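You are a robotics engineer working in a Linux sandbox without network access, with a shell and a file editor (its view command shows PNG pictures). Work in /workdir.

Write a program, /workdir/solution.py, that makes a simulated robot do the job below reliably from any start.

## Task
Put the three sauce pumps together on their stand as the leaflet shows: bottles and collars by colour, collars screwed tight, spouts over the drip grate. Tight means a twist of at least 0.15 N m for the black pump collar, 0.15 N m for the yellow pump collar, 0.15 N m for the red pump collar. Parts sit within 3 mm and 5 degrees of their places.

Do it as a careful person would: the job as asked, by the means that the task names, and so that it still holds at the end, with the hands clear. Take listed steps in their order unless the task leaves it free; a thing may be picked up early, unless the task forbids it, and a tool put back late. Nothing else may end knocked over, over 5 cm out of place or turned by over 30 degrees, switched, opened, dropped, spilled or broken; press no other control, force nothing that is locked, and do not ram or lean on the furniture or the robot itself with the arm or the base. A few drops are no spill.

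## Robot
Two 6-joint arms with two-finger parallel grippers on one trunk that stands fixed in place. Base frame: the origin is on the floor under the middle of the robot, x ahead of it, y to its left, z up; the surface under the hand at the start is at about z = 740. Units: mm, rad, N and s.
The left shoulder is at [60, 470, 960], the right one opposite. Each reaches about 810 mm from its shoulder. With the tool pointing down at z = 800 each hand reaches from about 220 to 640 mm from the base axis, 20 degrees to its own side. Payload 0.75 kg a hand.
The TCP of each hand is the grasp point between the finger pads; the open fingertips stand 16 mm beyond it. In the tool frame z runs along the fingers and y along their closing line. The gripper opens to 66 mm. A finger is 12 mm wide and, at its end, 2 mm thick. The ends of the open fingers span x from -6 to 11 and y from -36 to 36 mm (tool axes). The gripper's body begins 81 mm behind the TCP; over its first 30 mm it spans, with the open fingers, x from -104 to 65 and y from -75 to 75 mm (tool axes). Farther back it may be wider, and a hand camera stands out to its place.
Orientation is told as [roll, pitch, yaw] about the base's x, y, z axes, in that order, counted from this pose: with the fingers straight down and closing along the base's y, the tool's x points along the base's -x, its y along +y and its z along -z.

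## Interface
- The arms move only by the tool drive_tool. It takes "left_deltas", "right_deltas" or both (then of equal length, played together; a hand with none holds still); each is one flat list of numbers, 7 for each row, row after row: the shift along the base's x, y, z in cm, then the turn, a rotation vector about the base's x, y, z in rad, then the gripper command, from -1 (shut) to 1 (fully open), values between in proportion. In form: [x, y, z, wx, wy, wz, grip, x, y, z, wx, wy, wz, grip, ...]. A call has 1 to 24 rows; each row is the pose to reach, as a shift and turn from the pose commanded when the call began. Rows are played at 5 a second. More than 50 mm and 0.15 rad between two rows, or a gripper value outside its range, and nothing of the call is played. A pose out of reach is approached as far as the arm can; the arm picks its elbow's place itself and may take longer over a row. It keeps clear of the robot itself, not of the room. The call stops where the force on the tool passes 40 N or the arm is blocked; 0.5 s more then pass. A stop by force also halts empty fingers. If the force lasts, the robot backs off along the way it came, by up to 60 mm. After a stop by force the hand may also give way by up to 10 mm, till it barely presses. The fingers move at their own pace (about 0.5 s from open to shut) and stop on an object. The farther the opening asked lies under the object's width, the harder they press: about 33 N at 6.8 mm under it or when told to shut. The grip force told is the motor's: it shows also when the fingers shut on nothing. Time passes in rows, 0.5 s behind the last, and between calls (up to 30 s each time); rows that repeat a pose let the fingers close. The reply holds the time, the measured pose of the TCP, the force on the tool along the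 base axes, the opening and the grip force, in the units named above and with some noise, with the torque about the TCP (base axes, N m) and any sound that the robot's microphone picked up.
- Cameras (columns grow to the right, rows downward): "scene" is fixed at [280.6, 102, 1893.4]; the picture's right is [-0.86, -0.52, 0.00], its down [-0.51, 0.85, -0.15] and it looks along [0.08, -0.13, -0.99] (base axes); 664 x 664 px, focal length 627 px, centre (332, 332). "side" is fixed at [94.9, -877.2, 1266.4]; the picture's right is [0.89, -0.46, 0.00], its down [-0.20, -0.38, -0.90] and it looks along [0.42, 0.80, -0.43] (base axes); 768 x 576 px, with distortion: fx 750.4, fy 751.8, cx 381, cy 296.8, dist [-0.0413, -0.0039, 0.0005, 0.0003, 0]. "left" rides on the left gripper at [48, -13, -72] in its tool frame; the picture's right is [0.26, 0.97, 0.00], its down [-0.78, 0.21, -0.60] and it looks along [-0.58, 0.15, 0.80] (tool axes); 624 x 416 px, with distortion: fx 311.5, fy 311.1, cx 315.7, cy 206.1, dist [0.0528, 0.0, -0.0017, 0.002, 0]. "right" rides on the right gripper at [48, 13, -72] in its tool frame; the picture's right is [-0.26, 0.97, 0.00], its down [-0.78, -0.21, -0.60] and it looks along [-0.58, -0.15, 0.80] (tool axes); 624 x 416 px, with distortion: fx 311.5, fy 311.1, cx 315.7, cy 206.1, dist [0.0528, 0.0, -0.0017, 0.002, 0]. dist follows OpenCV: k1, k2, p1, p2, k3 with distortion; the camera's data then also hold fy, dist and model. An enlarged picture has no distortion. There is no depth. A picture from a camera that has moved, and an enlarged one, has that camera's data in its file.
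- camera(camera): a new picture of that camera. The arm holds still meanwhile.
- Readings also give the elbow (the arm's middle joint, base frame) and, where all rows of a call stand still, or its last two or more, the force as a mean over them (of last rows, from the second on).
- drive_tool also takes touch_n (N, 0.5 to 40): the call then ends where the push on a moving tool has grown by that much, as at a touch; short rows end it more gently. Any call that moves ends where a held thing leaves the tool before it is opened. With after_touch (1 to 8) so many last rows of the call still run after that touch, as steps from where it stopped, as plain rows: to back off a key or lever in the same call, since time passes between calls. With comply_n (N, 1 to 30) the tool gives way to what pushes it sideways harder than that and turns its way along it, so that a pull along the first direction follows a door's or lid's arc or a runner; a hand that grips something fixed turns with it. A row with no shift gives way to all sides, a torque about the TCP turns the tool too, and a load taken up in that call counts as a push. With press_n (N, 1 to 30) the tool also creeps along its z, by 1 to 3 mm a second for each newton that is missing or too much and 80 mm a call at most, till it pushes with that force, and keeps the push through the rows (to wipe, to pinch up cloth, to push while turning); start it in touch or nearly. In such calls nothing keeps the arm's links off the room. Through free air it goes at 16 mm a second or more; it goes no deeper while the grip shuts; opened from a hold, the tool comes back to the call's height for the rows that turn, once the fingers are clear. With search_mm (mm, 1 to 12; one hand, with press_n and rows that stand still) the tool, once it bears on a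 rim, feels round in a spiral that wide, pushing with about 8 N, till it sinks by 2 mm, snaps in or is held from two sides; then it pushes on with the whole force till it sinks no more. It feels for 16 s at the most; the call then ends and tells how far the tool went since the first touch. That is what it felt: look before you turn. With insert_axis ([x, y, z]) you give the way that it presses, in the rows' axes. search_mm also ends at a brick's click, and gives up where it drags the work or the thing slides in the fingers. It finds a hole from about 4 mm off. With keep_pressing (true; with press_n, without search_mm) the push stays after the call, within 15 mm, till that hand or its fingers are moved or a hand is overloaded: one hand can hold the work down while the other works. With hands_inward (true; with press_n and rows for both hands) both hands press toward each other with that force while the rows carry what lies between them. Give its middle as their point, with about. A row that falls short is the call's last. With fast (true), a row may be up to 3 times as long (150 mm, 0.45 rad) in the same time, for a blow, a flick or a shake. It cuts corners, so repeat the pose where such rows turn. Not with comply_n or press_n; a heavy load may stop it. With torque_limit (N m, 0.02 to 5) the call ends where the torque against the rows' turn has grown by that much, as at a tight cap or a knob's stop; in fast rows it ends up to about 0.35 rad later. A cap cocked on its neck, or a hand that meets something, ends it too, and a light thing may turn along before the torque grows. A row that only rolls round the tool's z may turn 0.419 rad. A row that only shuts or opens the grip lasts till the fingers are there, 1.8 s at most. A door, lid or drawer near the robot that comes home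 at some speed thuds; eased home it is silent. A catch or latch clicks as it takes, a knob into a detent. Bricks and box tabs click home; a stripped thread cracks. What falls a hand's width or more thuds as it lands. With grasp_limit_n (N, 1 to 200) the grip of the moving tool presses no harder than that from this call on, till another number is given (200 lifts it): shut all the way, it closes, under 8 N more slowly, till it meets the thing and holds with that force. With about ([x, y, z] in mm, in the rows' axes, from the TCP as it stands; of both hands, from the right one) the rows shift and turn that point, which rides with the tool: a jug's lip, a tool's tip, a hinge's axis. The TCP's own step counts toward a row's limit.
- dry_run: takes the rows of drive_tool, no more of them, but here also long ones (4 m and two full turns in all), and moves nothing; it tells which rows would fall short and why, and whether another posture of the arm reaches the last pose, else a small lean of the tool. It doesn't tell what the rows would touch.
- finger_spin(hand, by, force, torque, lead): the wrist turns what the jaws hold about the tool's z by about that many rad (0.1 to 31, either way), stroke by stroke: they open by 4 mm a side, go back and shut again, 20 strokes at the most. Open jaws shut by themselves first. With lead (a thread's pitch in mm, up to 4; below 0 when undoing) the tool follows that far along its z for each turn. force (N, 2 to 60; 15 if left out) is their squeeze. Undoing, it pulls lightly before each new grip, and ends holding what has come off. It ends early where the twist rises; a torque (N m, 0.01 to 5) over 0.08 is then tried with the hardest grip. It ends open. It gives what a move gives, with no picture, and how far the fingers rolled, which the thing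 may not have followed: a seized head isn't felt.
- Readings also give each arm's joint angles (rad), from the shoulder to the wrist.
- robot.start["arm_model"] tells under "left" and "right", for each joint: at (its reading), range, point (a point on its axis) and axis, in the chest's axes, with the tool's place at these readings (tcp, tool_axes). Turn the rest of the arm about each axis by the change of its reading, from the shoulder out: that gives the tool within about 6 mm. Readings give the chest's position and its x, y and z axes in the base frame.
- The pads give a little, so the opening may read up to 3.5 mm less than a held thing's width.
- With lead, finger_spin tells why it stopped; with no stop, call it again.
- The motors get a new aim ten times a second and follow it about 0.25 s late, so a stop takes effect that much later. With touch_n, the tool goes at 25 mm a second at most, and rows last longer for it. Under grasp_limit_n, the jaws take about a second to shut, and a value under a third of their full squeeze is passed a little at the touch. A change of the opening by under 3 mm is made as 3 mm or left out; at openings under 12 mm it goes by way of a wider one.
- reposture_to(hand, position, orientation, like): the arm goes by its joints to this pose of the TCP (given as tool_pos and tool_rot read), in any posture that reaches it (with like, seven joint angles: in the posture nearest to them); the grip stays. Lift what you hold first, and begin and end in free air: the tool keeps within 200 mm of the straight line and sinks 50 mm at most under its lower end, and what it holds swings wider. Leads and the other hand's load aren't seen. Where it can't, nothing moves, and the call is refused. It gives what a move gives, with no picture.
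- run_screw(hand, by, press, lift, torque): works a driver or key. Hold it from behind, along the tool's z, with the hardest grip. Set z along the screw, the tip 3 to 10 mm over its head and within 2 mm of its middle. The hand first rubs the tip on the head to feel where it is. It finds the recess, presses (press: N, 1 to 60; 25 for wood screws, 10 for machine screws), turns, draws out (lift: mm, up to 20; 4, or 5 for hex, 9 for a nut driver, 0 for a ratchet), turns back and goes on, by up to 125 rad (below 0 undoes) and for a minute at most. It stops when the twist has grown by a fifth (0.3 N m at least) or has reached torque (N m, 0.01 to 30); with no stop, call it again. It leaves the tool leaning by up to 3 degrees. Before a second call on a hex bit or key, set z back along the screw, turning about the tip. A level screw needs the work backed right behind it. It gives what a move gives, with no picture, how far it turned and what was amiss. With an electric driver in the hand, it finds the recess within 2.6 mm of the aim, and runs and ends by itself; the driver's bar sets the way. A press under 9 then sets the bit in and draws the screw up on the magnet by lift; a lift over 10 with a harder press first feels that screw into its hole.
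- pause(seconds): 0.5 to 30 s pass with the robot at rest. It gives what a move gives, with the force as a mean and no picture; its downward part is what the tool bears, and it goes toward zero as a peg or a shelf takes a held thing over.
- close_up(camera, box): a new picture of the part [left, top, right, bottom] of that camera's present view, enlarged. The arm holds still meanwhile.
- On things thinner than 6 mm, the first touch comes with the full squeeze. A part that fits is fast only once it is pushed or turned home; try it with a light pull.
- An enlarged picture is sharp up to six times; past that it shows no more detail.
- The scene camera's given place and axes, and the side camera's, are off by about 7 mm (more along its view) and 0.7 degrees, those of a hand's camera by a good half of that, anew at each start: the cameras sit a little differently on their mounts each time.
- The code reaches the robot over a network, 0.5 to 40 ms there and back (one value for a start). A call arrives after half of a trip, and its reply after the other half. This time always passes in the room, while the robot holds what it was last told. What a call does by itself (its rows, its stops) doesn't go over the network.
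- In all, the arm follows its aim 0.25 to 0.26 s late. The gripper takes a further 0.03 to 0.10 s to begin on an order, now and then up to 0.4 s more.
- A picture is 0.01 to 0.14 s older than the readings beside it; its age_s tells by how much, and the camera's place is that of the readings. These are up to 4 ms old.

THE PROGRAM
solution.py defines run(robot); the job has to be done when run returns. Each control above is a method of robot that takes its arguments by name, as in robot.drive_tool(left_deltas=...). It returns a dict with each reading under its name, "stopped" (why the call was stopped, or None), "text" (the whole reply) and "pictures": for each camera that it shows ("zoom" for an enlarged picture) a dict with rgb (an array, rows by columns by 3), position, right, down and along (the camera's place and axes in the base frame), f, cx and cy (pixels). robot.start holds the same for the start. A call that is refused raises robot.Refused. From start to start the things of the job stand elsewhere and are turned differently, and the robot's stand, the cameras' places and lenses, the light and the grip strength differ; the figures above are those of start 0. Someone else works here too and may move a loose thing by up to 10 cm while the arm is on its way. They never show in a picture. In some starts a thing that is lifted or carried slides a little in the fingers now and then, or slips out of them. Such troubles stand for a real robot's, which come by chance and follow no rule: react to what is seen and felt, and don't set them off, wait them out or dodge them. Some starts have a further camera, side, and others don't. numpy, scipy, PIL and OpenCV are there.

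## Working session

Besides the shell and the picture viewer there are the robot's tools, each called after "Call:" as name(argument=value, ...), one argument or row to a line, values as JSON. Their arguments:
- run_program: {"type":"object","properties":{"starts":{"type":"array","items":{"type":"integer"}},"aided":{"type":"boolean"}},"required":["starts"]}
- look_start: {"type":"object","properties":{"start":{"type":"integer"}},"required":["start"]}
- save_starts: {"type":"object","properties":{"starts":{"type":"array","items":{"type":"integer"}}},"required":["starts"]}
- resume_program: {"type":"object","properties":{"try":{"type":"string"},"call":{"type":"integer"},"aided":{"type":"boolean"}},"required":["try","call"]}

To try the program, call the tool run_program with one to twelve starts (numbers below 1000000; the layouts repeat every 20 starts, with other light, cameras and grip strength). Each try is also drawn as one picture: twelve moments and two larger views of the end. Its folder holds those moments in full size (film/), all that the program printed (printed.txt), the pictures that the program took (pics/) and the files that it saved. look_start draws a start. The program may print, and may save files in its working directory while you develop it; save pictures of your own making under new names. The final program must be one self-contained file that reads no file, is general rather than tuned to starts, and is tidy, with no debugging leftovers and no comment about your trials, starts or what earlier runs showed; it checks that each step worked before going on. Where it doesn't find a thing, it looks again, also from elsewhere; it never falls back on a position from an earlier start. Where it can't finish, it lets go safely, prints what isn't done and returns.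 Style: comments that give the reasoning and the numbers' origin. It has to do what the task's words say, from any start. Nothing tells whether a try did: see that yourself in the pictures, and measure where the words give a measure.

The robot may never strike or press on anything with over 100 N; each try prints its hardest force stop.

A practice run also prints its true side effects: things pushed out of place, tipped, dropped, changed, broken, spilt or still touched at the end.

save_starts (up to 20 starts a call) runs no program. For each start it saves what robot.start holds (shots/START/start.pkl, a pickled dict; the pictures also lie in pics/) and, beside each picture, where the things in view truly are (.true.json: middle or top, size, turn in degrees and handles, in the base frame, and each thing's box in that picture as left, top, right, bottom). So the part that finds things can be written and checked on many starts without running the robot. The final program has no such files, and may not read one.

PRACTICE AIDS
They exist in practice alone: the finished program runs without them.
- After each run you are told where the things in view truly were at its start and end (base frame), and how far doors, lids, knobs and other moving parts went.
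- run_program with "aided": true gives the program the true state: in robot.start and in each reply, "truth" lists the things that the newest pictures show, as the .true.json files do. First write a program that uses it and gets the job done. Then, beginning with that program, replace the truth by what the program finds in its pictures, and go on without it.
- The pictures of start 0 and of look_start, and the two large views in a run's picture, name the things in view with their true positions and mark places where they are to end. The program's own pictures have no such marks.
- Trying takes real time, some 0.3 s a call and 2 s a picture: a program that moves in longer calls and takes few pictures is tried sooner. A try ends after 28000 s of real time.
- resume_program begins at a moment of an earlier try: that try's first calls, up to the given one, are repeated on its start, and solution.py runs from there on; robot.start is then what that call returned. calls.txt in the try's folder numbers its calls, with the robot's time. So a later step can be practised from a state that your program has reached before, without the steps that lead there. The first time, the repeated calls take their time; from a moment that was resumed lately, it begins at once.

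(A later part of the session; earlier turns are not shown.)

```bash
cd /workdir; cat src/i_fitting.py
```

```text
# ---------------------------------------------------------------------------
# Fitting the parts. The clearances are about half a millimetre, so the held
# part and its opening are seen together by both hands' cameras, from two sides.
# ---------------------------------------------------------------------------

# How wide (radius, mm) the floor of a barrel shows through a spring in it: 3.2 to 3.7, against 5 and more without.
CORE = 2.8, 4.4


def seated(kind, T, seat):
    """Whether a pose is the seat, as far as pictures tell. Whatever rests on a rim instead stands
    higher by its mouth, 4 mm or more. A collar need only lie on its neck, to be screwed down."""
    foot = kind.shape.corners[kind.shape.corners[:, 2] < 3]
    rise = (apply(T, foot) - apply(seat, foot))[:, 2].max()
    aside = norm((apply(T, Z * kind.mouth) - apply(seat, Z * kind.mouth))[:2])
    note("  seated", round(rise, 1), round(aside, 1))
    return aside < 4.5 and -5 < rise < {GUTTER: 2.9, GRATE: 2.9, BARREL: 5, COLLAR: THREAD + 11, HEAD: 7}.get(kind, 4)


def slid(kind, T, pictures):
    """How far along its length a long part lies from where its sides fit. Another place must be clearly better."""
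    return max(range(-100, 101), key=lambda mm: np.mean([picture.agreement(kind.token, T @ pose(X * mm)) for picture in pictures])
               + 0.2 * (abs(mm) <= 2))


class Fitter(Handler):
    def hosts(self, kind, pump):
        """What a part goes into; the first is the easier to see."""
        world = self.world
        below = {GUTTER: [], GRATE: [GUTTER], BOTTLE: [], BARREL: [BOTTLE], SPRING: [BOTTLE, BARREL],
                 COLLAR: [BOTTLE], HEAD: [BOTTLE, COLLAR]}[kind]
        return [world.stand] * (BOTTLE not in below) + [world.fitted(k, pump) for k in below]

    def targets(self, kind, pump):
        """The highest poses in which the part may be let go."""
        poses = shifted(self.world.seat(kind, pump) @ kind.turns(free=kind is HEAD), Z * (kind.mouth - kind.entry))
        if kind is HEAD:
            heads = [(part.shape, part.T) for part in self.world.parts if part.fitted and part.kind is HEAD]
            poses = poses[[clearance([(kind.shape, shifted(T, Z * -10))], heads, 8) >= 8 for T in poses]]
        return poses

    def pictures_of(self, part, lookers, hosts, mouth, point, half):
        """Registered pictures by these arms, each given with the posture to look from (None: as it stands)."""
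        pictures = {}
        for looker, q in sorted(lookers, key=lambda view: view[1] is not None and norm(view[0].q - view[1])):
            with contextlib.suppress(NoWay):
                if q is not None and np.abs(looker.q - q).max() > 0.1:
                    self.planner.travel(looker, q)
                if picture := self.registered(looker, hosts, mouth, point, half):
                    pictures[picture] = looker
        if not pictures:
            raise Trouble(f"the {hosts[0].name} is not where it was")
        for picture, looker in pictures.items():
            # The gutter's shape is solid, and would hide the grate that lies in it.
            picture.blockers += self.in_the_way(looker, part, *hosts[1:] * (part.kind is GRATE))
        return list(pictures)

    def locate(self, part, pictures, *tries):
        """The part's pose, and how well it fits the picture that shows it best. A try is a guess, and the
        shift and swing (mm) that it is sought within; they are made in turn, till one fits well."""
        kind, fits = part.kind, []
        for guess, shift, swing in tries:
            spread = looseness(kind, guess, shift, swing)
            T = untwisted(kind, fit(kind.landmark, guess, pictures, spread), guess)
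            if kind is GUTTER and len(pictures) > 1 and abs(mm := slid(kind, T, pictures)) > 2:
                T = fit(kind.landmark, T @ pose(X * mm), pictures, spread / 2)
            scores = np.array([[picture.agreement(shape, T) for picture in pictures] for shape in (kind.landmark, kind.token)])
            fits.append((T, scores.max(1).min()))
            note("  locate", part.name, scores.ravel(), gap(guess, T) * [1, 1, 1, 57, 57, 57])
            if fits[-1][1] > 0.38:
                break
        show("locate", pictures, [(kind.landmark, max(fits, key=lambda f: f[1])[0])])
        return max(fits, key=lambda f: f[1])

    def sight(self, arm, lookers, hosts, seat, slack):
        """Find how the held part stands to the opening that it goes into. If it is not where
        it should be, it may have slid in the fingers, and is sought farther."""
        part = arm.load
        mouth, middle = seat[:3, 3] + Z * part.kind.mouth, apply(arm.carried, part.shape.middle)
        half = max(norm(middle - mouth) / 2 + part.shape.radius * 0.8 + 10, 45) * (1.5 if part.kind in (BOTTLE, *LONG) else 1)
        pictures = self.pictures_of(part, lookers, hosts, mouth, (mouth + middle) / 2, half)
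        T, score = self.locate(part, pictures, *[(arm.carried, mm, min(mm, part.shape.radius * tilt))
                                                 for mm, tilt in ((slack, 0.12), (4, 0.15), (7, 0.3))])
        if score < 0.25:
            raise Trouble(f"the {part.name} is not in the fingers as it was")
        arm.grasp = inverse(T) @ arm.tool
        note("sight", part.name, "to seat", gap(T, seat) * [1, 1, 1, 57, 57, 57])

    def lookers_for(self, arm, hosts, mouth, marks, distance):
        """Two views of these points, as near to a right angle as can be. The holding hand's own is
        one, if it shows the hosts; under a hand that lies level it does not."""
        observer = self.planner.other(arm)
        lookers, eye = [(arm, None)] * bool(self.registered(arm, hosts, mouth, mouth, 70)), (arm.tool @ arm.mount)[:3, 3]
        for _ in range(2 - len(lookers)):
            q, cost = self.planner.viewpoint(observer, marks, distance, 1.1, unit((mouth - eye) * [1, 1, 0]))
            note("observer", cost)
            if q is not None:
                lookers.append((observer, q))
                eye = (forward(observer.base, q) @ observer.mount)[:3, 3]
        return lookers

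    def insert(self, arm, pump):
        world, planner, part = self.world, self.planner, arm.load
        kind, hosts = part.kind, self.hosts(part.kind, pump)
        for each in self.arms.values():
            each.base = each.base_at_stand
        targets = self.targets(kind, pump)
        turns = np.array([angle(T[:3, 0], world.stand.T[:3, 0]) for T in targets])
        target = planner.best_target(arm, targets, kind.entry + 20, 0.2 * turns * (kind is HEAD))
        if target is None:
            raise Trouble(f"the {part.name} cannot be put in as it is held")
        if target[2, 2] < 0:  # a spring's ends are alike, so the lower one is called its foot
            flip = pose(2 * part.shape.middle, rx(np.pi))
            target, arm.grasp = target @ flip, flip @ arm.grasp
        seat = shifted(target, Z * (kind.entry - kind.mouth))
        over = shifted(seat, Z * kind.mouth)
        planner.travel(arm, posture(arm.base, shifted(over, Z * 20) @ arm.grasp))
        foot = part.shape.corners[part.shape.corners[:, 2] < 3][::3]
        marks = np.vstack([apply(shifted(over, Z * up), foot) for up in (2, 10)])
        lookers = self.lookers_for(arm, hosts, over[:3, 3], marks, 170 + part.shape.radius / 2)
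        checkpoint(self, "above", arm=arm.hand, pump=pump, seat=seat, lookers=[(a.hand, q) for a, q in lookers], foot=foot)
        self.put_in(arm, lookers, pump, seat, foot)

    def put_in(self, arm, lookers, pump, seat, foot):
        """Look, close in and go down; a part that lands on the rim is lifted, and it starts over."""
        world, planner, part = self.world, self.planner, arm.load
        kind, hosts = part.kind, self.hosts(part.kind, pump)
        over = shifted(seat, Z * kind.mouth)

        def lower(goal, **options):
            return arm.close_in(goal @ arm.grasp, apply(inverse(arm.grasp), foot.mean(0)), **options)

        def sunk():
            self.sight(arm, lookers, hosts, seat, 1.5)
            note("  depth", round(kind.mouth - (apply(arm.carried, foot) - apply(seat, foot))[:, 2].mean(), 1))
            return kind.mouth - (apply(arm.carried, foot) - apply(seat, foot))[:, 2].mean()

        for attempt in range(8):
            self.sight(arm, lookers, hosts, seat, 3 if attempt == 0 else 2)
            miss = gap(arm.carried, shifted(over, Z * 21))
            if norm(miss[:3]) > 5 or norm(miss[3:]) > 0.08:
                arm.straight(shifted(over, Z * 21) @ arm.grasp, pace=0.4)
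            lower(shifted(over, Z * (16 if kind in LONG else 12)), stride=4)
            self.sight(arm, lookers, hosts, seat, 1.2)
            if kind in LONG:
                self.hook_in(arm, seat)
                break
            # It is let go as low as the fingers can come.
            height = next((h for h in np.arange((THREAD - 1.5) * (kind is COLLAR), kind.mouth - kind.entry) if planner.hand_fits(
                arm, shifted(seat, Z * h) @ arm.grasp, min(arm.width + 8, OPEN), world.shapes(part))), kind.mouth - kind.entry)
            goal = shifted(seat, Z * height)
            TRACE.clear()
            left = lower(goal, stride=5 if kind is BARREL else 2, touch=kind.mouth - height + 2)
            note("  down", round(left, 1), [(*(t[:3] + Z * (height - kind.mouth)).round(1).tolist(), round(float(t[-1]))) for t in TRACE])
            if kind is COLLAR:
                # On the neck's rim it has 6.5 mm left to go, on the thread 1.5.
                for turn in 0, np.pi, 0.4, np.pi - 0.4, -0.4, np.pi + 0.4:
                    if left > 4.6:
                        self.rub(arm, rz(turn) @ world.stand.T[:3, 0])
                        left = lower(goal, stride=1.5, touch=10)
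                        note("  rub", round(left, 1), arm.pressing)
                if left <= 4.6:
                    break
            depth = sunk()
            for turn in (0, 0.5, -0.5) * (kind is not COLLAR):
                if depth < kind.entry - 1.7:
                    miss = (apply(seat, foot) - apply(arm.carried, foot)).mean(0) * [1, 1, 0]
                    if norm(miss) > 6:
                        break
                    # Once it is past the rim it only rubs on the walls, and is pushed harder.
                    if kind is BOTTLE or depth < 3:
                        self.rub(arm, rz(turn) @ unit(miss), norm(miss))
                    left = lower(goal, stride=2, touch=(kind.mouth + 5) * (depth < 3))
                    note("  rub", round(left, 1), miss)
                    depth = sunk()
            if depth > kind.entry - 1.7:
                break
            arm.lift(22 + max(depth, 0))
        else:
            raise Trouble(f"the {part.name} does not go in")
        checkpoint(self, "in", arm=arm.hand, pump=pump, seat=seat, lookers=[(a.hand, q) for a, q in lookers], foot=foot)
        self.let_go(arm, sweep=kind in LONG)
        self.check(part, lookers, pump, seat)

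    def rub(self, arm, way, miss=0.0):
        """Slide a part that has landed on a rim, miss short of its opening, over it with a push of about 6 N. A
        bottle goes round twice and is turned to and fro. Other parts go there and back by more, because
        the top of the bottle under them gives by 4 mm before they slide."""
        arm.relax()
        if arm.load.kind is BOTTLE:
            phases = np.linspace(0, 4 * np.pi, 19)
            shifts = [way * miss + 2.2 * rz(phase) @ way for phase in phases]
            arm.wiggle(np.array([*shifts, way * miss, way * miss]) - 3 * Z, np.r_[0.04 * np.sin(1.5 * phases), 0, 0])
        else:
            arm.wiggle(np.outer(np.array([0, 2.5, 5, 7.5, 7.5, 5, 2.5, 0, -2, -4, -6, -6, -3, 0, 0]) + miss, way) - 3 * Z)

    def hook_in(self, arm, seat):
        """A long part's place is seen well across it but poorly along it. So the end that the
        camera sees goes in first, 4 mm short, and is slid against the end of the opening. A light
        grip lets the part swivel when that end lands, so that it does not bend the wrist aside."""
        kind = arm.load.kind
        ahead = -seat[:3, 0] * np.sign(seat[:3, 0] @ arm.tool[:3, 0])
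        tilted = shifted(turn_about(seat[:3, 3], rotation(np.cross(Z, ahead) * (kind.mouth + 1.5) / kind.shape.half[0])) @ seat, -4 * ahead)
        arm.close_in(shifted(tilted, Z * (2 * kind.mouth + 3)) @ arm.grasp, stride=1.5)
        note("  hook", gap(arm.carried, tilted) * [1, 1, 1, 57, 57, 57])
        arm.grip(0, grasp_limit_n=5)
        arm.close_in(shifted(tilted, Z * kind.mouth) @ arm.grasp, stride=2, touch=kind.mouth)
        left = arm.close_in(shifted(tilted, Z * kind.mouth + 9 * ahead) @ arm.grasp, way=ahead, stride=2, touch=3)
        if left < 0.7 and arm.pressing @ ahead < 2.5:  # it has met no end, so it rides on a rim and has gone too far
            note("  overshot")
            arm.close_in(shifted(tilted, Z * kind.mouth + 5 * ahead) @ arm.grasp, way=-ahead, stride=2)
        note("  slid", gap(arm.carried, seat) * [1, 1, 1, 57, 57, 57], arm.width)

    def check(self, part, lookers, pump, seat):
        """Look whether a part that has been let go is in its seat, or still up where it was."""
        kind, top = part.kind, apply(seat, part.shape.middle) + Z * part.shape.half[2] * 0.6
        pictures = self.pictures_of(part, lookers, self.hosts(kind, pump), top, top, max(part.shape.radius + 10, 45))
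        guesses = [shifted(seat, Z * THREAD * (kind is COLLAR))] * (kind is not SPRING) + [part.T]
        T, score = self.locate(part, pictures, *[(guess, [1.5, 1.5, 4], min(3, part.shape.radius * 0.13)) for guess in guesses])
        note("check", part.name, round(score, 2), gap(seat, T) * [1, 1, 1, 57, 57, 57])
        # A spring that is down shows from above only.
        if kind is SPRING and (T[2, 3] < seat[2, 3] + 15 or min(picture.agreement(kind.token, T) for picture in pictures) < 0.25):
            T, score = seat, float(CORE[0] < self.floor_shown(pump) < CORE[1])
        if score < 0.25:
            part.lose()
            raise Trouble(f"the {part.name} has not stayed where it was put")
        part.loose_at(T)
        if not self.accept(part, pump, seat):
            if kind is GRATE and self.planner.mishaps % 3 == 2:  # then it may be the gutter that is not down
                gutter = self.world.fitted(GUTTER)
                gutter.loose_at(gutter.T)
            raise Trouble(f"the {part.name} is not down in its place")

    def accept(self, part, pump, seat):
        """Book a part as fitted, if it is in its seat."""
        if seated(part.kind, part.T, seat):
            part.fitted, part.pump, part.done = True, pump, part.kind not in (COLLAR, HEAD)
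            if part.done:
                part.T = min(seat @ part.kind.turns(), key=lambda T: norm(gap(T, part.T)[3:]))
        return part.fitted

    def floor_shown(self, pump):
        """Look straight down a barrel's bore, whose floor is darker than all else there, and tell
        the radius of the largest disc of that floor that shows."""
        hosts = self.hosts(SPRING, pump)
        mouth = self.world.seat(SPRING, pump)[:3, 3] + Z * SPRING.mouth
        for arm in sorted(self.arms.values(), key=lambda arm: norm(mouth - arm.base)):
            self.planner.park(self.planner.other(arm))
            if (q := self.planner.viewpoint(arm, mouth + ring(3, 6)[::4], 130, 0, steep=True)[0]) is not None:
                break
        else:
            raise Trouble(f"no hand can look into the barrel of the {pump} pump")
        self.planner.travel(arm, q)
        picture = self.registered(arm, hosts, mouth, mouth, 45) or arm.picture(mouth, 45)
        grey, cells = picture.soft.mean(2) + 5, np.arange(-9, 9, 0.2)
        floor = mouth + block(cells, cells, [-SPRING.mouth]).reshape(len(cells), -1, 3)
        through = norm(picture.on_plane(picture.pixels(floor), mouth) - mouth, axis=-1) < 7
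        level = cv2.medianBlur(picture.at(grey, floor), 5)
        # The floor has a tenth to a fifth of the flange's brightness, and the walls at least half as much again.
        dark = level < min(1.45 * np.percentile(level[through], 10), 0.4 * np.median(picture.at(grey, mouth + ring(0, 10))))
        radius = 0.2 * cv2.distanceTransform(np.pad(np.uint8(through & dark), 1), cv2.DIST_L2, 5).max()
        note("  floor", pump, round(angle(picture.eye - mouth, Z), 2), round(radius, 1))
        show("bore", [picture], [(FLANGE, hosts[-1].T)])
        return radius

    def spring_astray(self, springs, pump):
        """After a mishap a spring may have got into a barrel unseen, or lie on it. It is the one
        that is missing, or that was put next to there, or that the scene camera is least sure of."""
        seat, shown = self.world.seat(SPRING, pump), self.floor_shown(pump)
        if shown < CORE[1]:
            spring = min(springs, key=lambda part: 0 if part.T is None else min(norm((part.T - seat)[:2, 3]) / 100, 0.4 + part.score))
            top = shifted(seat, Z * SPRING.mouth)
            if shown > CORE[0]:
                spring.loose_at(seat)
                self.accept(spring, pump, seat)
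            elif spring.T is None or norm(spring.middle - top[:3, 3]) > 20:
                spring.loose_at(top)
                spring.guesses += [top @ pose(6 * Z, rz(a) @ ry(np.pi / 2)) @ pose(-spring.shape.middle) for a in np.arange(0, 3, 0.5)]

    def fetch(self, kind, pump):
        """Take the handiest part for this place; one that no hand can bring there as it lies is laid down otherwise."""
        world, planner = self.world, self.planner
        parts = [part for part in world.parts if part.kind is kind and not part.fitted and part.colour in (None, pump)]
        if kind is SPRING and planner.mishaps:
            self.spring_astray(parts, pump)
            if world.fitted(kind, pump):
                return
        seat, lost = world.seat(kind, pump), [part for part in parts if part.T is None]
        if lost == parts:
            self.look_around(parts[0])
        parts = [part for part in parts if part.T is not None]
        # One that has stuck on its way in is in the way of any other.
        parts = [part for part in parts if norm((part.T - seat)[:2, 3]) < 20] or parts
        targets, lift = self.targets(kind, pump), kind.entry + 20
        # Where none can be brought as it lies, they get their turns, the nearest first.
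        parts.sort(key=lambda part: min(norm(part.middle - arm.base) for arm in self.arms.values()))
        parts = list(np.roll(parts, -planner.mishaps))
        plans = [planner.direct(part, targets, lift) for part in parts]
        note("plans", [p and (p.arm.hand, round(float(p.cost), 2)) for p in plans])
        part, plan = min(zip(parts, plans), key=lambda pair: pair[1].cost if pair[1] else np.inf)
        pictures = self.look_at(part, [plan.arm] if plan else self.arms.values())
        # A long part with one end up looks nearly right, so it does not get a second verdict at once.
        if norm((part.T - seat)[:2, 3]) < 20 and (kind not in LONG or planner.mishaps > 3) and self.accept(part, pump, seat):
            return
        if plan := planner.direct(part, targets, lift):
            self.take(plan, pictures)
            self.lift(plan.arm)
        else:
            self.regrasp(part, targets, lift, pictures=pictures)
```

```bash
cd /workdir; cat src/d_arm.py src/h_handling.py
```

```text
# ---------------------------------------------------------------------------
# Moving an arm
# ---------------------------------------------------------------------------

OPEN, EMPTY = 66.0, 0.6  # the widest opening, and the most that fingers shut on nothing read
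TRACE = []


class Arm:
    """One arm. Poses given to it and told by it are true ones: the calibration supplies the
    offsets between the motors' readings and the links, and the place of the hand's camera.
    What error is left is put down to the shoulder's place, and corrected at each close look."""

    def __init__(self, robot, hand):
        self.robot, self.hand = robot, hand
        self.base = self.base_at_stand = SHOULDER[hand]
        self.offsets = np.zeros(6)
        self.read(robot.start)
        self.lag = np.zeros(6)  # command minus reading, joint by joint,
        self.sure = 0           # and for how many more calls that may be trusted
        self.way = np.zeros(6)  # the side to which each joint's play is taken up
        self.opening = OPEN     # the opening asked for
        self.load = None        # the thing in the fingers,
        self.grasp = None       # the tool's pose in its frame,
        self.held = 0.0         # and the opening read on it
        self.lens = Picture.of(robot.start["pictures"][hand], told_pose(robot.start["pictures"][hand]))
        self.told_mount = inverse(forward(self.base, self.motors)) @ self.lens.T
        self.mount = self.told_mount
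        self.aim = np.zeros(6), np.eye(3)  # a posture, and the turn that its last picture needed

    def read(self, reply):
        """The tool's place is told more finely than the joints, so the two are merged."""
        hand = self.hand
        q = np.array(reply[hand + "_joint angles"], float)[[0, 1, 3, 4, 5, 6]] * MIRROR[hand]
        told = pose(reply[hand + "_tool_pos"], Rotation.from_euler("xyz", reply[hand + "_tool_rot"]).as_matrix() @ DOWN)
        self.motors = self.motors_for(told, q)
        self.width = reply[hand + "_width"]
        self.reply = reply

    def motors_for(self, told, q):
        weight = np.r_[[10.0] * 3, [1000.0] * 3]  # one over the steps of 0.1 mm and 1 mrad
        A = np.vstack([jacobian(q) * weight[:, None], 300 * np.eye(6)])
        b = np.r_[gap(forward(SHOULDER[self.hand], q), told) * weight, np.zeros(6)]
        return q + np.linalg.lstsq(A, b, rcond=None)[0]

    @property
    def q(self):
        return self.motors + self.offsets

    @property
    def tool(self):
        return forward(self.base, self.q)

    @property
    def carried(self):
        return self.tool @ inverse(self.grasp)

    def body(self, q=None, opening=None):
        """The shapes and poses of the forearm, the gripper and its load."""
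        forearm, tool = links(self.base, self.q if q is None else q)
        load = [(self.load.shape, tool @ inverse(self.grasp))] if self.load else []
        return [(ARM_TUBE, forearm), *gripper(tool, self.width if opening is None else opening), *load]

    def play(self, q):
        """By how much the command leads a joint that has moved backward and forward, as measured
        with small steps in many postures. The shoulder's share grows with the reach that it bears,
        and the wrist sags with the lever of the hand's weight, which acts 110 mm behind the TCP."""
        reach, levers = norm(apply(forward(0, q), Z * -100)[:2]), jacobian(q, Z * -110)[2] * [0, 0, 0, 1, 1, 0]
        return ([[-3, -5 - 0.081 * reach, -12.5, -2.5, -4, -2.5], [3, 5.5 - 0.0195 * reach, 0, 2.5, 1.5, 3]] + 0.08 * levers) / 1000

    def commands(self, path):
        """The motor commands that take the links through these joint vectors. A row that taking
        up the play would make too long (50 mm, 0.15 rad) is split."""
        lag, before, out = self.lag, self.q, [self.motors + self.lag]
        for q in path:
            back, ahead = self.play(q)
            # A step of under 1.5 mrad does not call for all of the play to be taken up.
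            share = np.clip(np.abs(q - before) / 0.0015, 0, 1) ** 2
            lag = lag + share * (np.where(q > before, ahead, back) - lag)
            command, before = q - self.offsets + lag, q
            step = gap(forward(0, out[-1]), forward(0, command))
            out += list(np.linspace(out[-1], command, 2 + int(max(norm(step[:3]) / 47, norm(step[3:]) / 0.14)))[1:])
        return out[1:]

    def rows(self, commands):
        start = forward(0, self.motors + self.lag)
        steps = [gap(start, forward(0, q)) for q in commands]
        return [float(v) for step in steps for v in (*step[:3] / 10, *step[3:], np.clip(2 * self.opening / OPEN - 1, -1, 1))]

    def played(self, reply, last_command):
        """Book a call. Where it ended early, the command rests about where the arm does."""
        self.read(reply)
        if reply["stopped"] or "out of reach" in reply["text"] or np.abs(last_command - self.motors).max() > 0.15:
            self.lag, self.sure = np.zeros(6), 0
        else:
            self.lag, self.sure = last_command - self.motors, max(self.sure - 1, 0)

    def make_sure(self):
        """Rows count from the command, which no reading tells, and so their small errors add up.
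        A move to a given pose fixes it. In free air only."""
        if not self.sure:
            command = self.motors + self.lag
            told = forward(SHOULDER[self.hand], command)
            with contextlib.suppress(self.robot.Refused):
                reply = self.robot.reposture_to(hand=self.hand, position=told[:3, 3].tolist(),
                                                orientation=Rotation.from_matrix(told[:3, :3] @ DOWN).as_euler("xyz").tolist(),
                                                like=np.insert(self.motors * MIRROR[self.hand], 2, 0).tolist())
                self.sure = 30
                note("  resync", self.hand, np.subtract(reply[self.hand + "_tool_pos"], self.reply[self.hand + "_tool_pos"]), self.lag * 1000)
                self.played(reply, command)

    def drive(self, commands, opening=None, **options):
        """Play motor commands in calls of up to 24 rows."""
        self.opening = self.opening if opening is None else opening
        for first in range(0, len(commands), 24):
            part = commands[first:first + 24]
            reply = self.robot.drive_tool(**{self.hand + "_deltas": self.rows(part)}, **options)
            self.played(reply, part[-1])
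            self.heed(reply)

    def heed(self, reply):
        if self.load and self.width < self.held - 2.5:
            self.held = self.width
            raise Trouble(f"the {self.load.name} has slipped: the fingers are at {self.width} mm")
        if reply["stopped"] or "out of reach" in reply["text"]:
            raise Trouble(reply["stopped"] or f"the {self.hand} arm fell short")

    def spaced(self, corners, pace=1.0):
        """Joint vectors along these corners, spaced for rows: at most 38 mm and 0.11 rad, which
        leaves room under the limits for the play to be taken up, and with shorter steps at both
        ends so that the soft arm does not swing."""
        dense = [self.q]
        for q in corners:
            dense += list(np.linspace(dense[-1], q, 2 + int(np.abs(q - dense[-1]).max() / 0.1))[1:])
        tools = [forward(0, q) for q in dense]
        length = [0.0]
        for i in range(1, len(dense)):
            step = gap(tools[i - 1], tools[i])
            length.append(length[-1] + 1e-9 + max(norm(step[:3]) / 38, norm(step[3:]) / 0.11,
                                                  np.abs(dense[i] - dense[i - 1]).max() / 0.22) / pace)
        total = length[-1]
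        if total < 0.4:
            return [dense[-1]]
        middle = np.linspace(0, total, 1 + int(np.ceil(total)))
        at = np.r_[middle[1] * 0.35, middle[1:-1], total - middle[1] * 0.35, total]
        return list(np.column_stack([np.interp(at, length, column) for column in np.transpose(dense)]))

    def follow(self, corners, pace=1.0, opening=None, **options):
        path = [self.q, *self.spaced(corners, pace)]
        self.way = np.sign(path[-1] - path[-2]) * (np.abs(path[-1] - path[-2]) > 0.001)
        self.drive(self.commands(path[1:]), opening, **options)

    def line(self, T, start=None):
        """Joint vectors along the straight way to T; None where the arm cannot follow it."""
        q = self.q if start is None else start
        origin = forward(self.base, q)
        step = gap(origin, T)
        count = 1 + int(max(norm(step[:3]) / 15, norm(step[3:]) / 0.1))
        path = []
        for i in range(1, count + 1):
            before, q = q, posture_near(self.base, nudged(origin, step * i / count), q)
            if not workable(q, -0.03) or np.abs(q - before).max() > 0.6:
                return None
            path.append(q)
        return path

    def straight(self, T, pace=1.0, opening=None, **options):
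        path = self.line(T)
        if path is None:
            raise Trouble(f"the {self.hand} arm cannot go straight to {np.round(T[:3, 3])}")
        self.follow(path, pace, opening, **options)

    def nudge(self, step, rows=1):
        """Move the command by a small step, leaving the play as it is taken up."""
        command = self.motors + self.lag
        self.drive(self.reached(0, [nudged(forward(0, command), step * k / rows) for k in range(1, rows + 1)], command))

    def pass_through(self, tools):
        """Go through these poses near the present one, a row for each."""
        self.way = np.zeros(6)
        self.drive(self.commands(self.reached(self.base, tools, self.q)))

    def wiggle(self, shifts, turns=0.0):
        """Go through these small shifts, and turns about the vertical, from where the tool is."""
        self.pass_through([nudged(self.tool, np.r_[shift, Z * turn]) for shift, turn in zip(shifts, np.broadcast_to(turns, len(shifts)))])

    def reached(self, base, tools, like):
        path = posture_near(base, np.array(tools), like)
        if np.isnan(path).any():
            raise Trouble(f"the {self.hand} arm is at the end of its reach")
        return list(path)

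    def relax(self):
        """Put the command in the middle of the play. The arm stays where it is; but at the play's
        edge it would press on, and would sag by a centimetre as soon as it was shaken."""
        self.way = np.zeros(6)
        self.drive([self.motors + self.play(self.q).mean(0)])

    def rise(self, height):
        """Up by the shoulder alone, which the arm can do even at the end of its reach."""
        self.follow([self.q - np.eye(6)[1] * height / norm((self.tool[:3, 3] - self.base)[:2])], pace=0.4)

    def lift(self, height):
        if path := self.line(shifted(self.tool, Z * height)):
            self.follow(path, pace=0.4)
        else:
            self.rise(height)

    def roll(self, to):
        """Turn the last joint alone, for which a row may be 0.419 rad long."""
        command, by = self.motors + self.lag, to - self.q[5]
        self.drive([command + np.eye(6)[5] * a for a in np.linspace(0, by, 2 + int(abs(by) / 0.4))[1:]])

    @property
    def pressing(self):
        """How far (mm) the command leads the tool beyond the joints' play; each mm presses with about 2 N."""
        return jacobian(self.q)[:3] @ (self.lag - np.clip(self.lag, *self.play(self.q)))

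    @property
    def borne(self):
        return self.reply[self.hand + "_wrist_force"][2]

    def inch(self, shift, point, way, stride):
        """A small step of a point of the tool: this shift, and a stride along the way. Turning
        the shoulder or the elbow back jolts the tool, so the stride is varied to avoid that.
        A joint that must turn back has most of its play taken up first."""
        weight = np.r_[1, 1, 1, 100, 100, 100]
        J = jacobian(self.q, point) * weight[:, None]
        strides = stride * np.array([1, 1.3, 0.7, 1.6, 2])
        steps = (shift + np.outer(strides, np.r_[way, 0, 0, 0])) * weight @ np.linalg.solve(J.T @ J + 10 * np.eye(6), J.T).T
        turnings = (np.sign(steps) != self.way) & (np.abs(steps) * norm(J, axis=0) > 0.2)
        best = (turnings @ [0, 3, 1, 0, 0, 0]).argmin()
        step, turning, (back, ahead) = steps[best], turnings[best], self.play(self.q)
        change = step + turning * 0.85 * (np.where(step > 0, ahead, back) - self.lag)
        self.way = np.where(turning, np.sign(step), self.way)
        rows = 1 + int(norm(J @ change) / 12)
        self.drive(list(self.motors + self.lag + np.linspace(0, 1, rows + 1)[1:, None] * change))

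    def close_in(self, T, point=(0, 0, 0), way=-Z, stride=2.5, touch=0.0):
        """Inch along a way till the tool is at T, steering a point of it onto the line that leads there.
        Each call is carried out to about 0.4 mm, anew every time, so only part of a miss is corrected.
        It ends early where something holds the tool back, and tells how far was left to go. The play
        is uncertain by 4 mm, so that is heeded sooner in the last stretch (touch), where it is expected.
        Near its base the arm is stiff, and the force tells sooner; friction reads as up to 7 N of it."""
        limit = 7 + np.clip(self.pressing @ way, 0, 8)
        for step in range(60):
            miss = gap(self.tool @ pose(point), T @ pose(point))
            left = miss[:3] @ way
            TRACE.append(np.r_[-miss, self.q, self.lag, self.way, self.borne, self.pressing @ way])
            if left < 0.7 or self.pressing @ way > (3 if left < touch else limit) or (step and self.borne > 14):
                break
            aside, turn = miss[:3] - left * way, miss[3:] * np.clip(norm(miss[3:]) / 0.015, 0, 0.7)
            self.inch(np.r_[aside * np.clip(norm(aside) / 1.5, 0.5, 0.85), turn], point, way, min(left, stride))
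        return left

    def grip(self, opening, **options):
        self.drive([self.motors + self.lag], opening, **options)

    def picture(self, centre=None, half=None):
        """The hand camera's whole view, or an enlargement that shows half (mm) about a point."""
        self.lens.T = self.tool @ self.mount
        shot = self.robot.close_up(camera=self.hand, box=self.lens.box(centre, half))["pictures"]["zoom"]
        # The arm creeps a little between calls; the picture's own pose tells where it was.
        motors = self.motors_for(told_pose(shot) @ inverse(self.told_mount), self.motors)
        self.lag, self.motors = self.lag + self.motors - motors, motors
        picture = Picture.of(shot, self.tool @ self.mount, fingers(self.tool, self.width))
        picture.motors, picture.hand = motors, self.hand
        return picture


def follow_together(moves):
    """Both arms go through their joint vectors at once; moves maps each arm to its corners."""
    plans = {arm: arm.commands(arm.spaced(corners)) for arm, corners in moves.items()}
    count = max(map(len, plans.values())) + 1
    plans = {arm: plan + plan[-1:] * (count - len(plan)) for arm, plan in plans.items()}
    for first in range(0, count, 24):
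< truncated lines 279-375 >
...ye(3)))
        for host in hosts:
            shape, others, first = host.kind.landmark, self.in_the_way(looker, host), host is hosts[0]
            if first:
                T = fit(shape, host.T, [picture], freedom(0.5 + 2.5 * moved, 0.002 + 0.01 * moved), others)
            else:
                T = polish(shape, host.T, [picture], freedom([0.5, 0.5, 0.2], 0.0005), others, (1.0, 0.7, 0.5, 0.4))
            score, M = picture.agreement(shape, T, others), host.T @ inverse(T)
            note("  register", looker.hand, host.name, round(score, 2), apply(M, mouth) - mouth, rotvec(M[:3, :3]) * 57)
            if first and score < 0.25:
                show("unregistered", [picture], [(shape, T)])
                return None
            if score >= 0.25:
                picture.move(M)
                looker.base = looker.base + apply(M, mouth) - mouth
        looker.base_at_stand = looker.base
        looker.aim = looker.q, picture.T[:3, :3] @ (looker.tool @ looker.mount)[:3, :3].T
        return picture

    def miss(self, thing):
        self.world.doubted.append((thing.kind, thing.middle))
        thing.lose()
        raise Trouble(f"the {thing.name} is not where it was seen")

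    def look_at(self, thing, arms):
        """Find how a loose thing lies by close pictures from two sides, or three if these leave doubt
        (for the stand, which lies flat, one does), all taken by the hand that has the best first view."""
        world, planner, shape = self.world, self.planner, thing.kind.landmark
        middle, pictures, score = world.low_middle(thing), [], 0.0
        marks = apply(thing.T, shape.core[:12]) + middle - thing.middle
        # What lies on a fitted bottle or on the stand is measured against that.
        hosts = [host for host in (*[world.fitted(BOTTLE, pump) for pump in POCKETS], world.stand)
                 if host and host is not thing and clearance([(shape, thing.T)], [(host.shape, host.T)], 5, 0) < 5][:1]
        for slant in 0.55, 0.7, 0.2:
            sights = [unit(middle - picture.eye) for picture in pictures]
            q, _, arm = min([(*planner.viewpoint(arm, marks, 130 + shape.radius, slant, unlike=sights, but=thing), arm) for arm in arms],
                            key=lambda view: view[1])
            if q is None:
                raise Trouble(f"no hand can get a close look at the {thing.name}")
            planner.travel(arm, q)
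            registered = hosts and self.registered(arm, hosts, middle, middle, max(shape.radius + 25, 65))
            pictures.append(registered or arm.picture(middle, shape.radius + 25))
            arms, others = [arm], world.shapes(thing) + planner.other(arm).body()
            if thing is world.stand:
                score, T = matched(STAND, thing.T, pictures, freedom([4, 4, 3], [0.003, 0.003, 0.03]), others)
            elif len(pictures) > 1:
                score, T = world.identify(thing, pictures, others)
            if score > 0.33:
                break
        note("look", thing.name, arm.hand, len(pictures), round(score, 2), apply(T, shape.middle), T[:3, 2], gap(thing.T, T) * [1, 1, 1, 57, 57, 57])
        show("look", pictures, [(shape, T)])
        if score < 0.2:
            self.miss(thing)
        # The hand's frame is tied to the scene camera's here, so that what lies around is where the hand
        # expects it. Of a difference in height, more than half comes from the depth in the close views.
        off, thing.score = world.tie(thing, T) if thing.score else (np.zeros(3), 0.0)
        note("  tie", off, round(thing.score, 2), arm.base - SHOULDER[arm.hand])
        if thing.score < 0.25 or norm(off) > 11:  # then all that is known is that it is not sunk into its support
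            sunk = (world.rested(thing, T, T[:3, 3] + 1e6 * Z) - T)[2, 3]
            off, thing.score = Z * sunk * (0 < sunk < 10 and not hosts), 0.0
        own = np.clip(arm.base + off * [1, 1, 1 if thing is world.stand else 0.4] - SHOULDER[arm.hand], -9, 9) + SHOULDER[arm.hand] - arm.base
        arm.base, T = arm.base + own, shifted(T, own * [1, 1, 0] + off * Z)
        for picture in pictures:
            picture.move(pose(own))
        if thing is not world.stand:
            thing.T, thing.guesses = levelled(thing.kind, T), [T]
        return pictures

    def recheck(self, arm, thing, earlier):
        """A last look, from where the hand goes in: there it errs as it will at the grasp. The
        earlier pictures, if they are this hand's, add the depth."""
        kind, earlier = thing.kind, [picture for picture in earlier if picture.hand == arm.hand]
        picture = arm.picture(thing.middle, kind.shape.radius + 18)
        others = self.world.shapes(thing) + self.planner.other(arm).body()
        spread = looseness(kind, thing.T, [2, 2, 1.5] if earlier else [4, 4, 2], 1.0)
        score, T = matched(kind, thing.T, [picture], spread, others)
        if kind in LONG:
            score = min(score, picture.agreement(kind.token, T, others))
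        note("recheck", thing.name, round(score, 2), gap(thing.T, T) * [1, 1, 1, 57, 57, 57])
        show("recheck", [picture], [(kind.landmark, T)])
        if score < 0.18:
            self.miss(thing)
        T = polish(kind.landmark, T, [picture, *earlier], spread, others, doubt=1.0)
        note("  both", gap(thing.T, T) * [1, 1, 1, 57, 57, 57])
        thing.T = untwisted(kind, T, thing.T)

    def take(self, plan, pictures):
        arm, thing = plan.arm, plan.thing
        tool = thing.T @ plan.entry
        note("take", thing.name, arm.hand, "cost", round(plan.cost, 2), "tool", tool[:3, 3], tool[:3, 2], "grasp", plan.grasp[:3, 3], plan.opening, round(norm(gap(plan.entry, plan.grasp)[3:]), 2))
        arm.opening = plan.opening
        self.planner.travel(arm, posture(arm.base, backed(tool, APPROACH)))
        self.recheck(arm, thing, pictures)
        tool = thing.T @ plan.entry
        arm.straight(backed(tool, 14), pace=0.4)
        left = arm.close_in(tool, TIP, tool[:3, 2], stride=3)
        note("  miss", round(left, 1), gap(arm.tool, tool))
        if left > 4:
            self.draw_back(arm)
            thing.lose()
            raise Trouble(f"the fingers are held back {left:.0f} mm before the {thing.name}")
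        if left > 0.7:  # fingertips that bear on something would drag as they close
            arm.nudge(np.r_[-(arm.pressing @ tool[:3, 2] + 1) * tool[:3, 2], 0, 0, 0])
        arm.grip(0)
        note("  width", arm.width, "of", plan.width)
        thing.score = 0.0
        # The pads give by 1 to 3.5 mm.
        if not max(plan.width - 3.6, EMPTY) < arm.width < plan.width + 2.5:
            thing.lose()
            raise Trouble(f"the fingers shut to {arm.width} mm on the {thing.name}, not to {plan.width}")
        # Closing has drawn the thing into the middle between the fingers.
        off = inverse(tool) @ arm.tool
        arm.load, arm.grasp, arm.held = thing, plan.grasp @ shifted(off, -Y * off[1, 3]), arm.width

    def lift(self, arm):
        """Straight up, till what the hand holds is clear of what it lay in."""
        around = self.world.shapes(arm.load)
        arm.lift(next((h for h in APPROACH + 10 * np.arange(10)
                       if clearance([(arm.load.shape, shifted(arm.carried, Z * h))], around, 6) >= 6), APPROACH))

    def let_go(self, arm, sweep=False):
        """Open as wide as there is room, so that no finger drags the thing along, and draw back. In a sweep
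        the thing, loose between the fingers, is first pushed to both sides, and drops off a rim that it rests on."""
        thing, width = arm.load, arm.width
        arm.relax()
        thing.loose_at(arm.carried)
        arm.load = None
        if sweep:
            arm.grip(min(width + 6, OPEN), grasp_limit_n=200)
            arm.wiggle(np.outer([3, 6, 6, 3, 0, -3, -6, -6, -3, 0, 0], unit(arm.tool[:3, 1] * [1, 1, 0])))
        for opening in np.minimum(width + np.array([20, 15, 10]), OPEN):
            if all(self.planner.hand_fits(arm, backed(arm.tool, back), opening, self.world.shapes(thing)) for back in (0, 20, APPROACH)):
                break
        arm.grip(opening, grasp_limit_n=200)
        self.draw_back(arm)

    def draw_back(self, arm):
        if path := arm.line(backed(arm.tool, APPROACH)) or arm.line(backed(arm.tool, 20)):
            arm.follow(path, pace=0.4)

    def set_down(self, arm, target):
        """It may roll or tip over once it is let go, so it is found anew."""
        part = arm.load
        self.planner.travel(arm, posture(arm.base, shifted(target, Z * APPROACH) @ arm.grasp))
        arm.straight(shifted(target, Z * 10) @ arm.grasp, pace=0.4)
        arm.close_in(shifted(target, Z * -4) @ arm.grasp, stride=3, touch=6)
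        self.let_go(arm)
        part.lose()
        self.survey()

    def put_aside(self, arm):
        """Set the load down on the table: flat if the hand can, else as it is held."""
        part = arm.load
        part.T = arm.carried
        for rests in part.kind.rests[:part.kind.flat], [part.T[2, :3]]:
            stops, costs = self.planner.stops(part, rests)
            target = self.planner.best_target(arm, stops, APPROACH, costs)
            if target is not None:
                return self.set_down(arm, target)
        raise Trouble(f"the {part.name} cannot be set down as it is held")

    def regrasp(self, part, targets=None, lift=0, keep_out=(), pictures=None):
        """Lay a part down elsewhere; or first, the one that is in the hand's way."""
        pictures = pictures or self.look_at(part, self.arms.values())
        plan = self.planner.plan_by_table(part, targets, lift, keep_out)
        if plan is None:
            other = self.planner.hindrance(part, keep_out)
            note("hindrance", other.name)
            pictures = self.look_at(other, self.arms.values())
            plan = self.planner.plan_by_table(other, None, 0, [*keep_out, (ELBOW_ROOM, pose(part.middle))])
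        if plan is None:
            raise Trouble(f"the {part.name} is hemmed in")
        self.take(plan, pictures)
        self.lift(plan.arm)
        self.set_down(plan.arm, plan.target)
        self.planner.detours += targets is not None

    # -- the stand -----------------------------------------------------------

    def reach_to_necks(self, T):
        necks = apply(T, [(*at, 0) for at in POCKETS.values()])
        return np.min([norm((necks - arm.base)[:, :2], axis=1) for arm in self.arms.values()], 0).max()

    def corridor(self, T):
        start = self.world.stand.T
        return [(STAND.shape, nudged(start, gap(start, T) * share)) for share in np.linspace(0.2, 1, 5)]

    def left_reaches(self, T, tilt):
        """Whether the hand on whose side the gutter and the grate lie reaches their place at this tilt or less."""
        grasps = GUTTER.grasps()[0]
        tools = T @ pose([0, GUTTER_Y, PLATE]) @ grasps[grasps[:, 2, 2] < -np.cos(tilt)]
        return workable(posture(self.arms["left"].base, tools), 0.12).any()

    def stand_place(self, final):
        """Where to draw the stand, and the parts that lie in its way; None if it can stay. In its final
        place each neck must come under a hand that points straight down, for only so can a collar be spun.
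        Before that it matters more that the left hand can put the gutter in. The nearer, the less
        turned and the easier to reach, the better."""
        world, here, places = self.world, self.world.stand.T, []
        too_far, one_handed = (np.inf, 0) if final else (2.5, 6)
        options = [((too_far if self.reach_to_necks(here) > SPIN_REACH else 0) + one_handed * (not self.left_reaches(here, 0.55)), None, [])]
        if options[0][0] == 0:
            return None, []
        for dx, dy, turn in itertools.product(np.arange(0, -250, -10), np.arange(-150, 151, 10), np.arange(-0.3, 0.31, 0.1)):
            T = nudged(here, [dx, dy, 0, 0, 0, turn])
            reach, overhang = self.reach_to_necks(T), -apply(inverse(world.front) @ T, STAND.shape.corners)[:, 0].min()
            cost = too_far + 0.5 if reach > SPIN_REACH - 8 else max(reach - 555, 0) / 25
            if cost < np.inf and overhang < 40:
                cost += np.hypot(dx, dy) / 100 + 3 * abs(turn) + max(overhang, 0) / 10 + (one_handed + 1) * (not self.left_reaches(T, 0.4))
                places.append((cost, T))
        # A part is to be passed at 12 mm; or if it is nearer already, at a little more than now.
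        rooms = {part: 2 + clearance([(part.shape, part.T)], [(STAND.shape, here)], 10, 0)
                 for part in world.parts if part.T is not None and not part.fitted}
        for cost, T in sorted(places, key=lambda place: place[0]):
            if len(options) < 60 and clearance([(STAND.shape, shifted(T, Z))], world.shapes(world.stand, *world.parts), 8, 0) >= 8:
                blockers = [part for part, room in rooms.items() if clearance([(part.shape, part.T)], self.corridor(T), room, 0) < room]
                options.append((cost + 1.5 * len(blockers) + self.planner.whim(T[:2, 3] / 40), T, blockers))
        cost, T, blockers = min(options, key=lambda option: option[0])
        if cost == np.inf:
            raise Trouble("there is no room for the stand within the hands' reach")
        return T, blockers

    def place_stand(self, final):
        for _ in range(12):
            T, blockers = self.stand_place(final)
            if T is None:
                return
            note("stand to", T[:3, 3], gap(self.world.stand.T, T), self.reach_to_necks(T), [b.name for b in blockers])
            if blockers:
                self.regrasp(blockers[self.planner.mishaps % len(blockers)], keep_out=self.corridor(T))
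            else:
                self.draw_stand(T)
        raise Trouble("the stand does not come near enough")

    def draw_stand(self, T):
        """The stand is too heavy to lift, but slides when it is drawn by a wall between its pockets.
        A hand that has to lie flat to reach it may bring it only part of the way."""
        stand, shares = self.world.stand, np.array([1, 0.75, 0.5, 0.3])
        legs = np.array([nudged(stand.T, gap(stand.T, T) * share) for share in shares])
        plan = self.planner.plan(stand, legs, extra=2 * (shares < 1) + 2 * (1 - shares))
        if plan is None:
            raise Trouble("no hand can draw the stand nearer")
        arm = plan.arm
        self.take(plan, self.look_at(stand, [arm]))
        goal = pose([*plan.target[:2, 3], arm.carried[2, 3]], plan.target[:3, :3]) @ arm.grasp
        arm.straight(goal, pace=0.3)
        for _ in range(3):  # the soft arm stays behind its command by what it takes to draw the stand
            if norm(gap(arm.tool, goal)[:2]) > 4:
                arm.nudge(gap(arm.tool, goal) * [1, 1, 0, 0, 0, 0.5], rows=3)
        note("  drawn", gap(arm.tool, goal))
        self.let_go(arm)
        stand.lose()
        self.survey()
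        note("stand at", stand.T[:3, 3], heading(stand.T[:3, 0]), self.reach_to_necks(stand.T))
```

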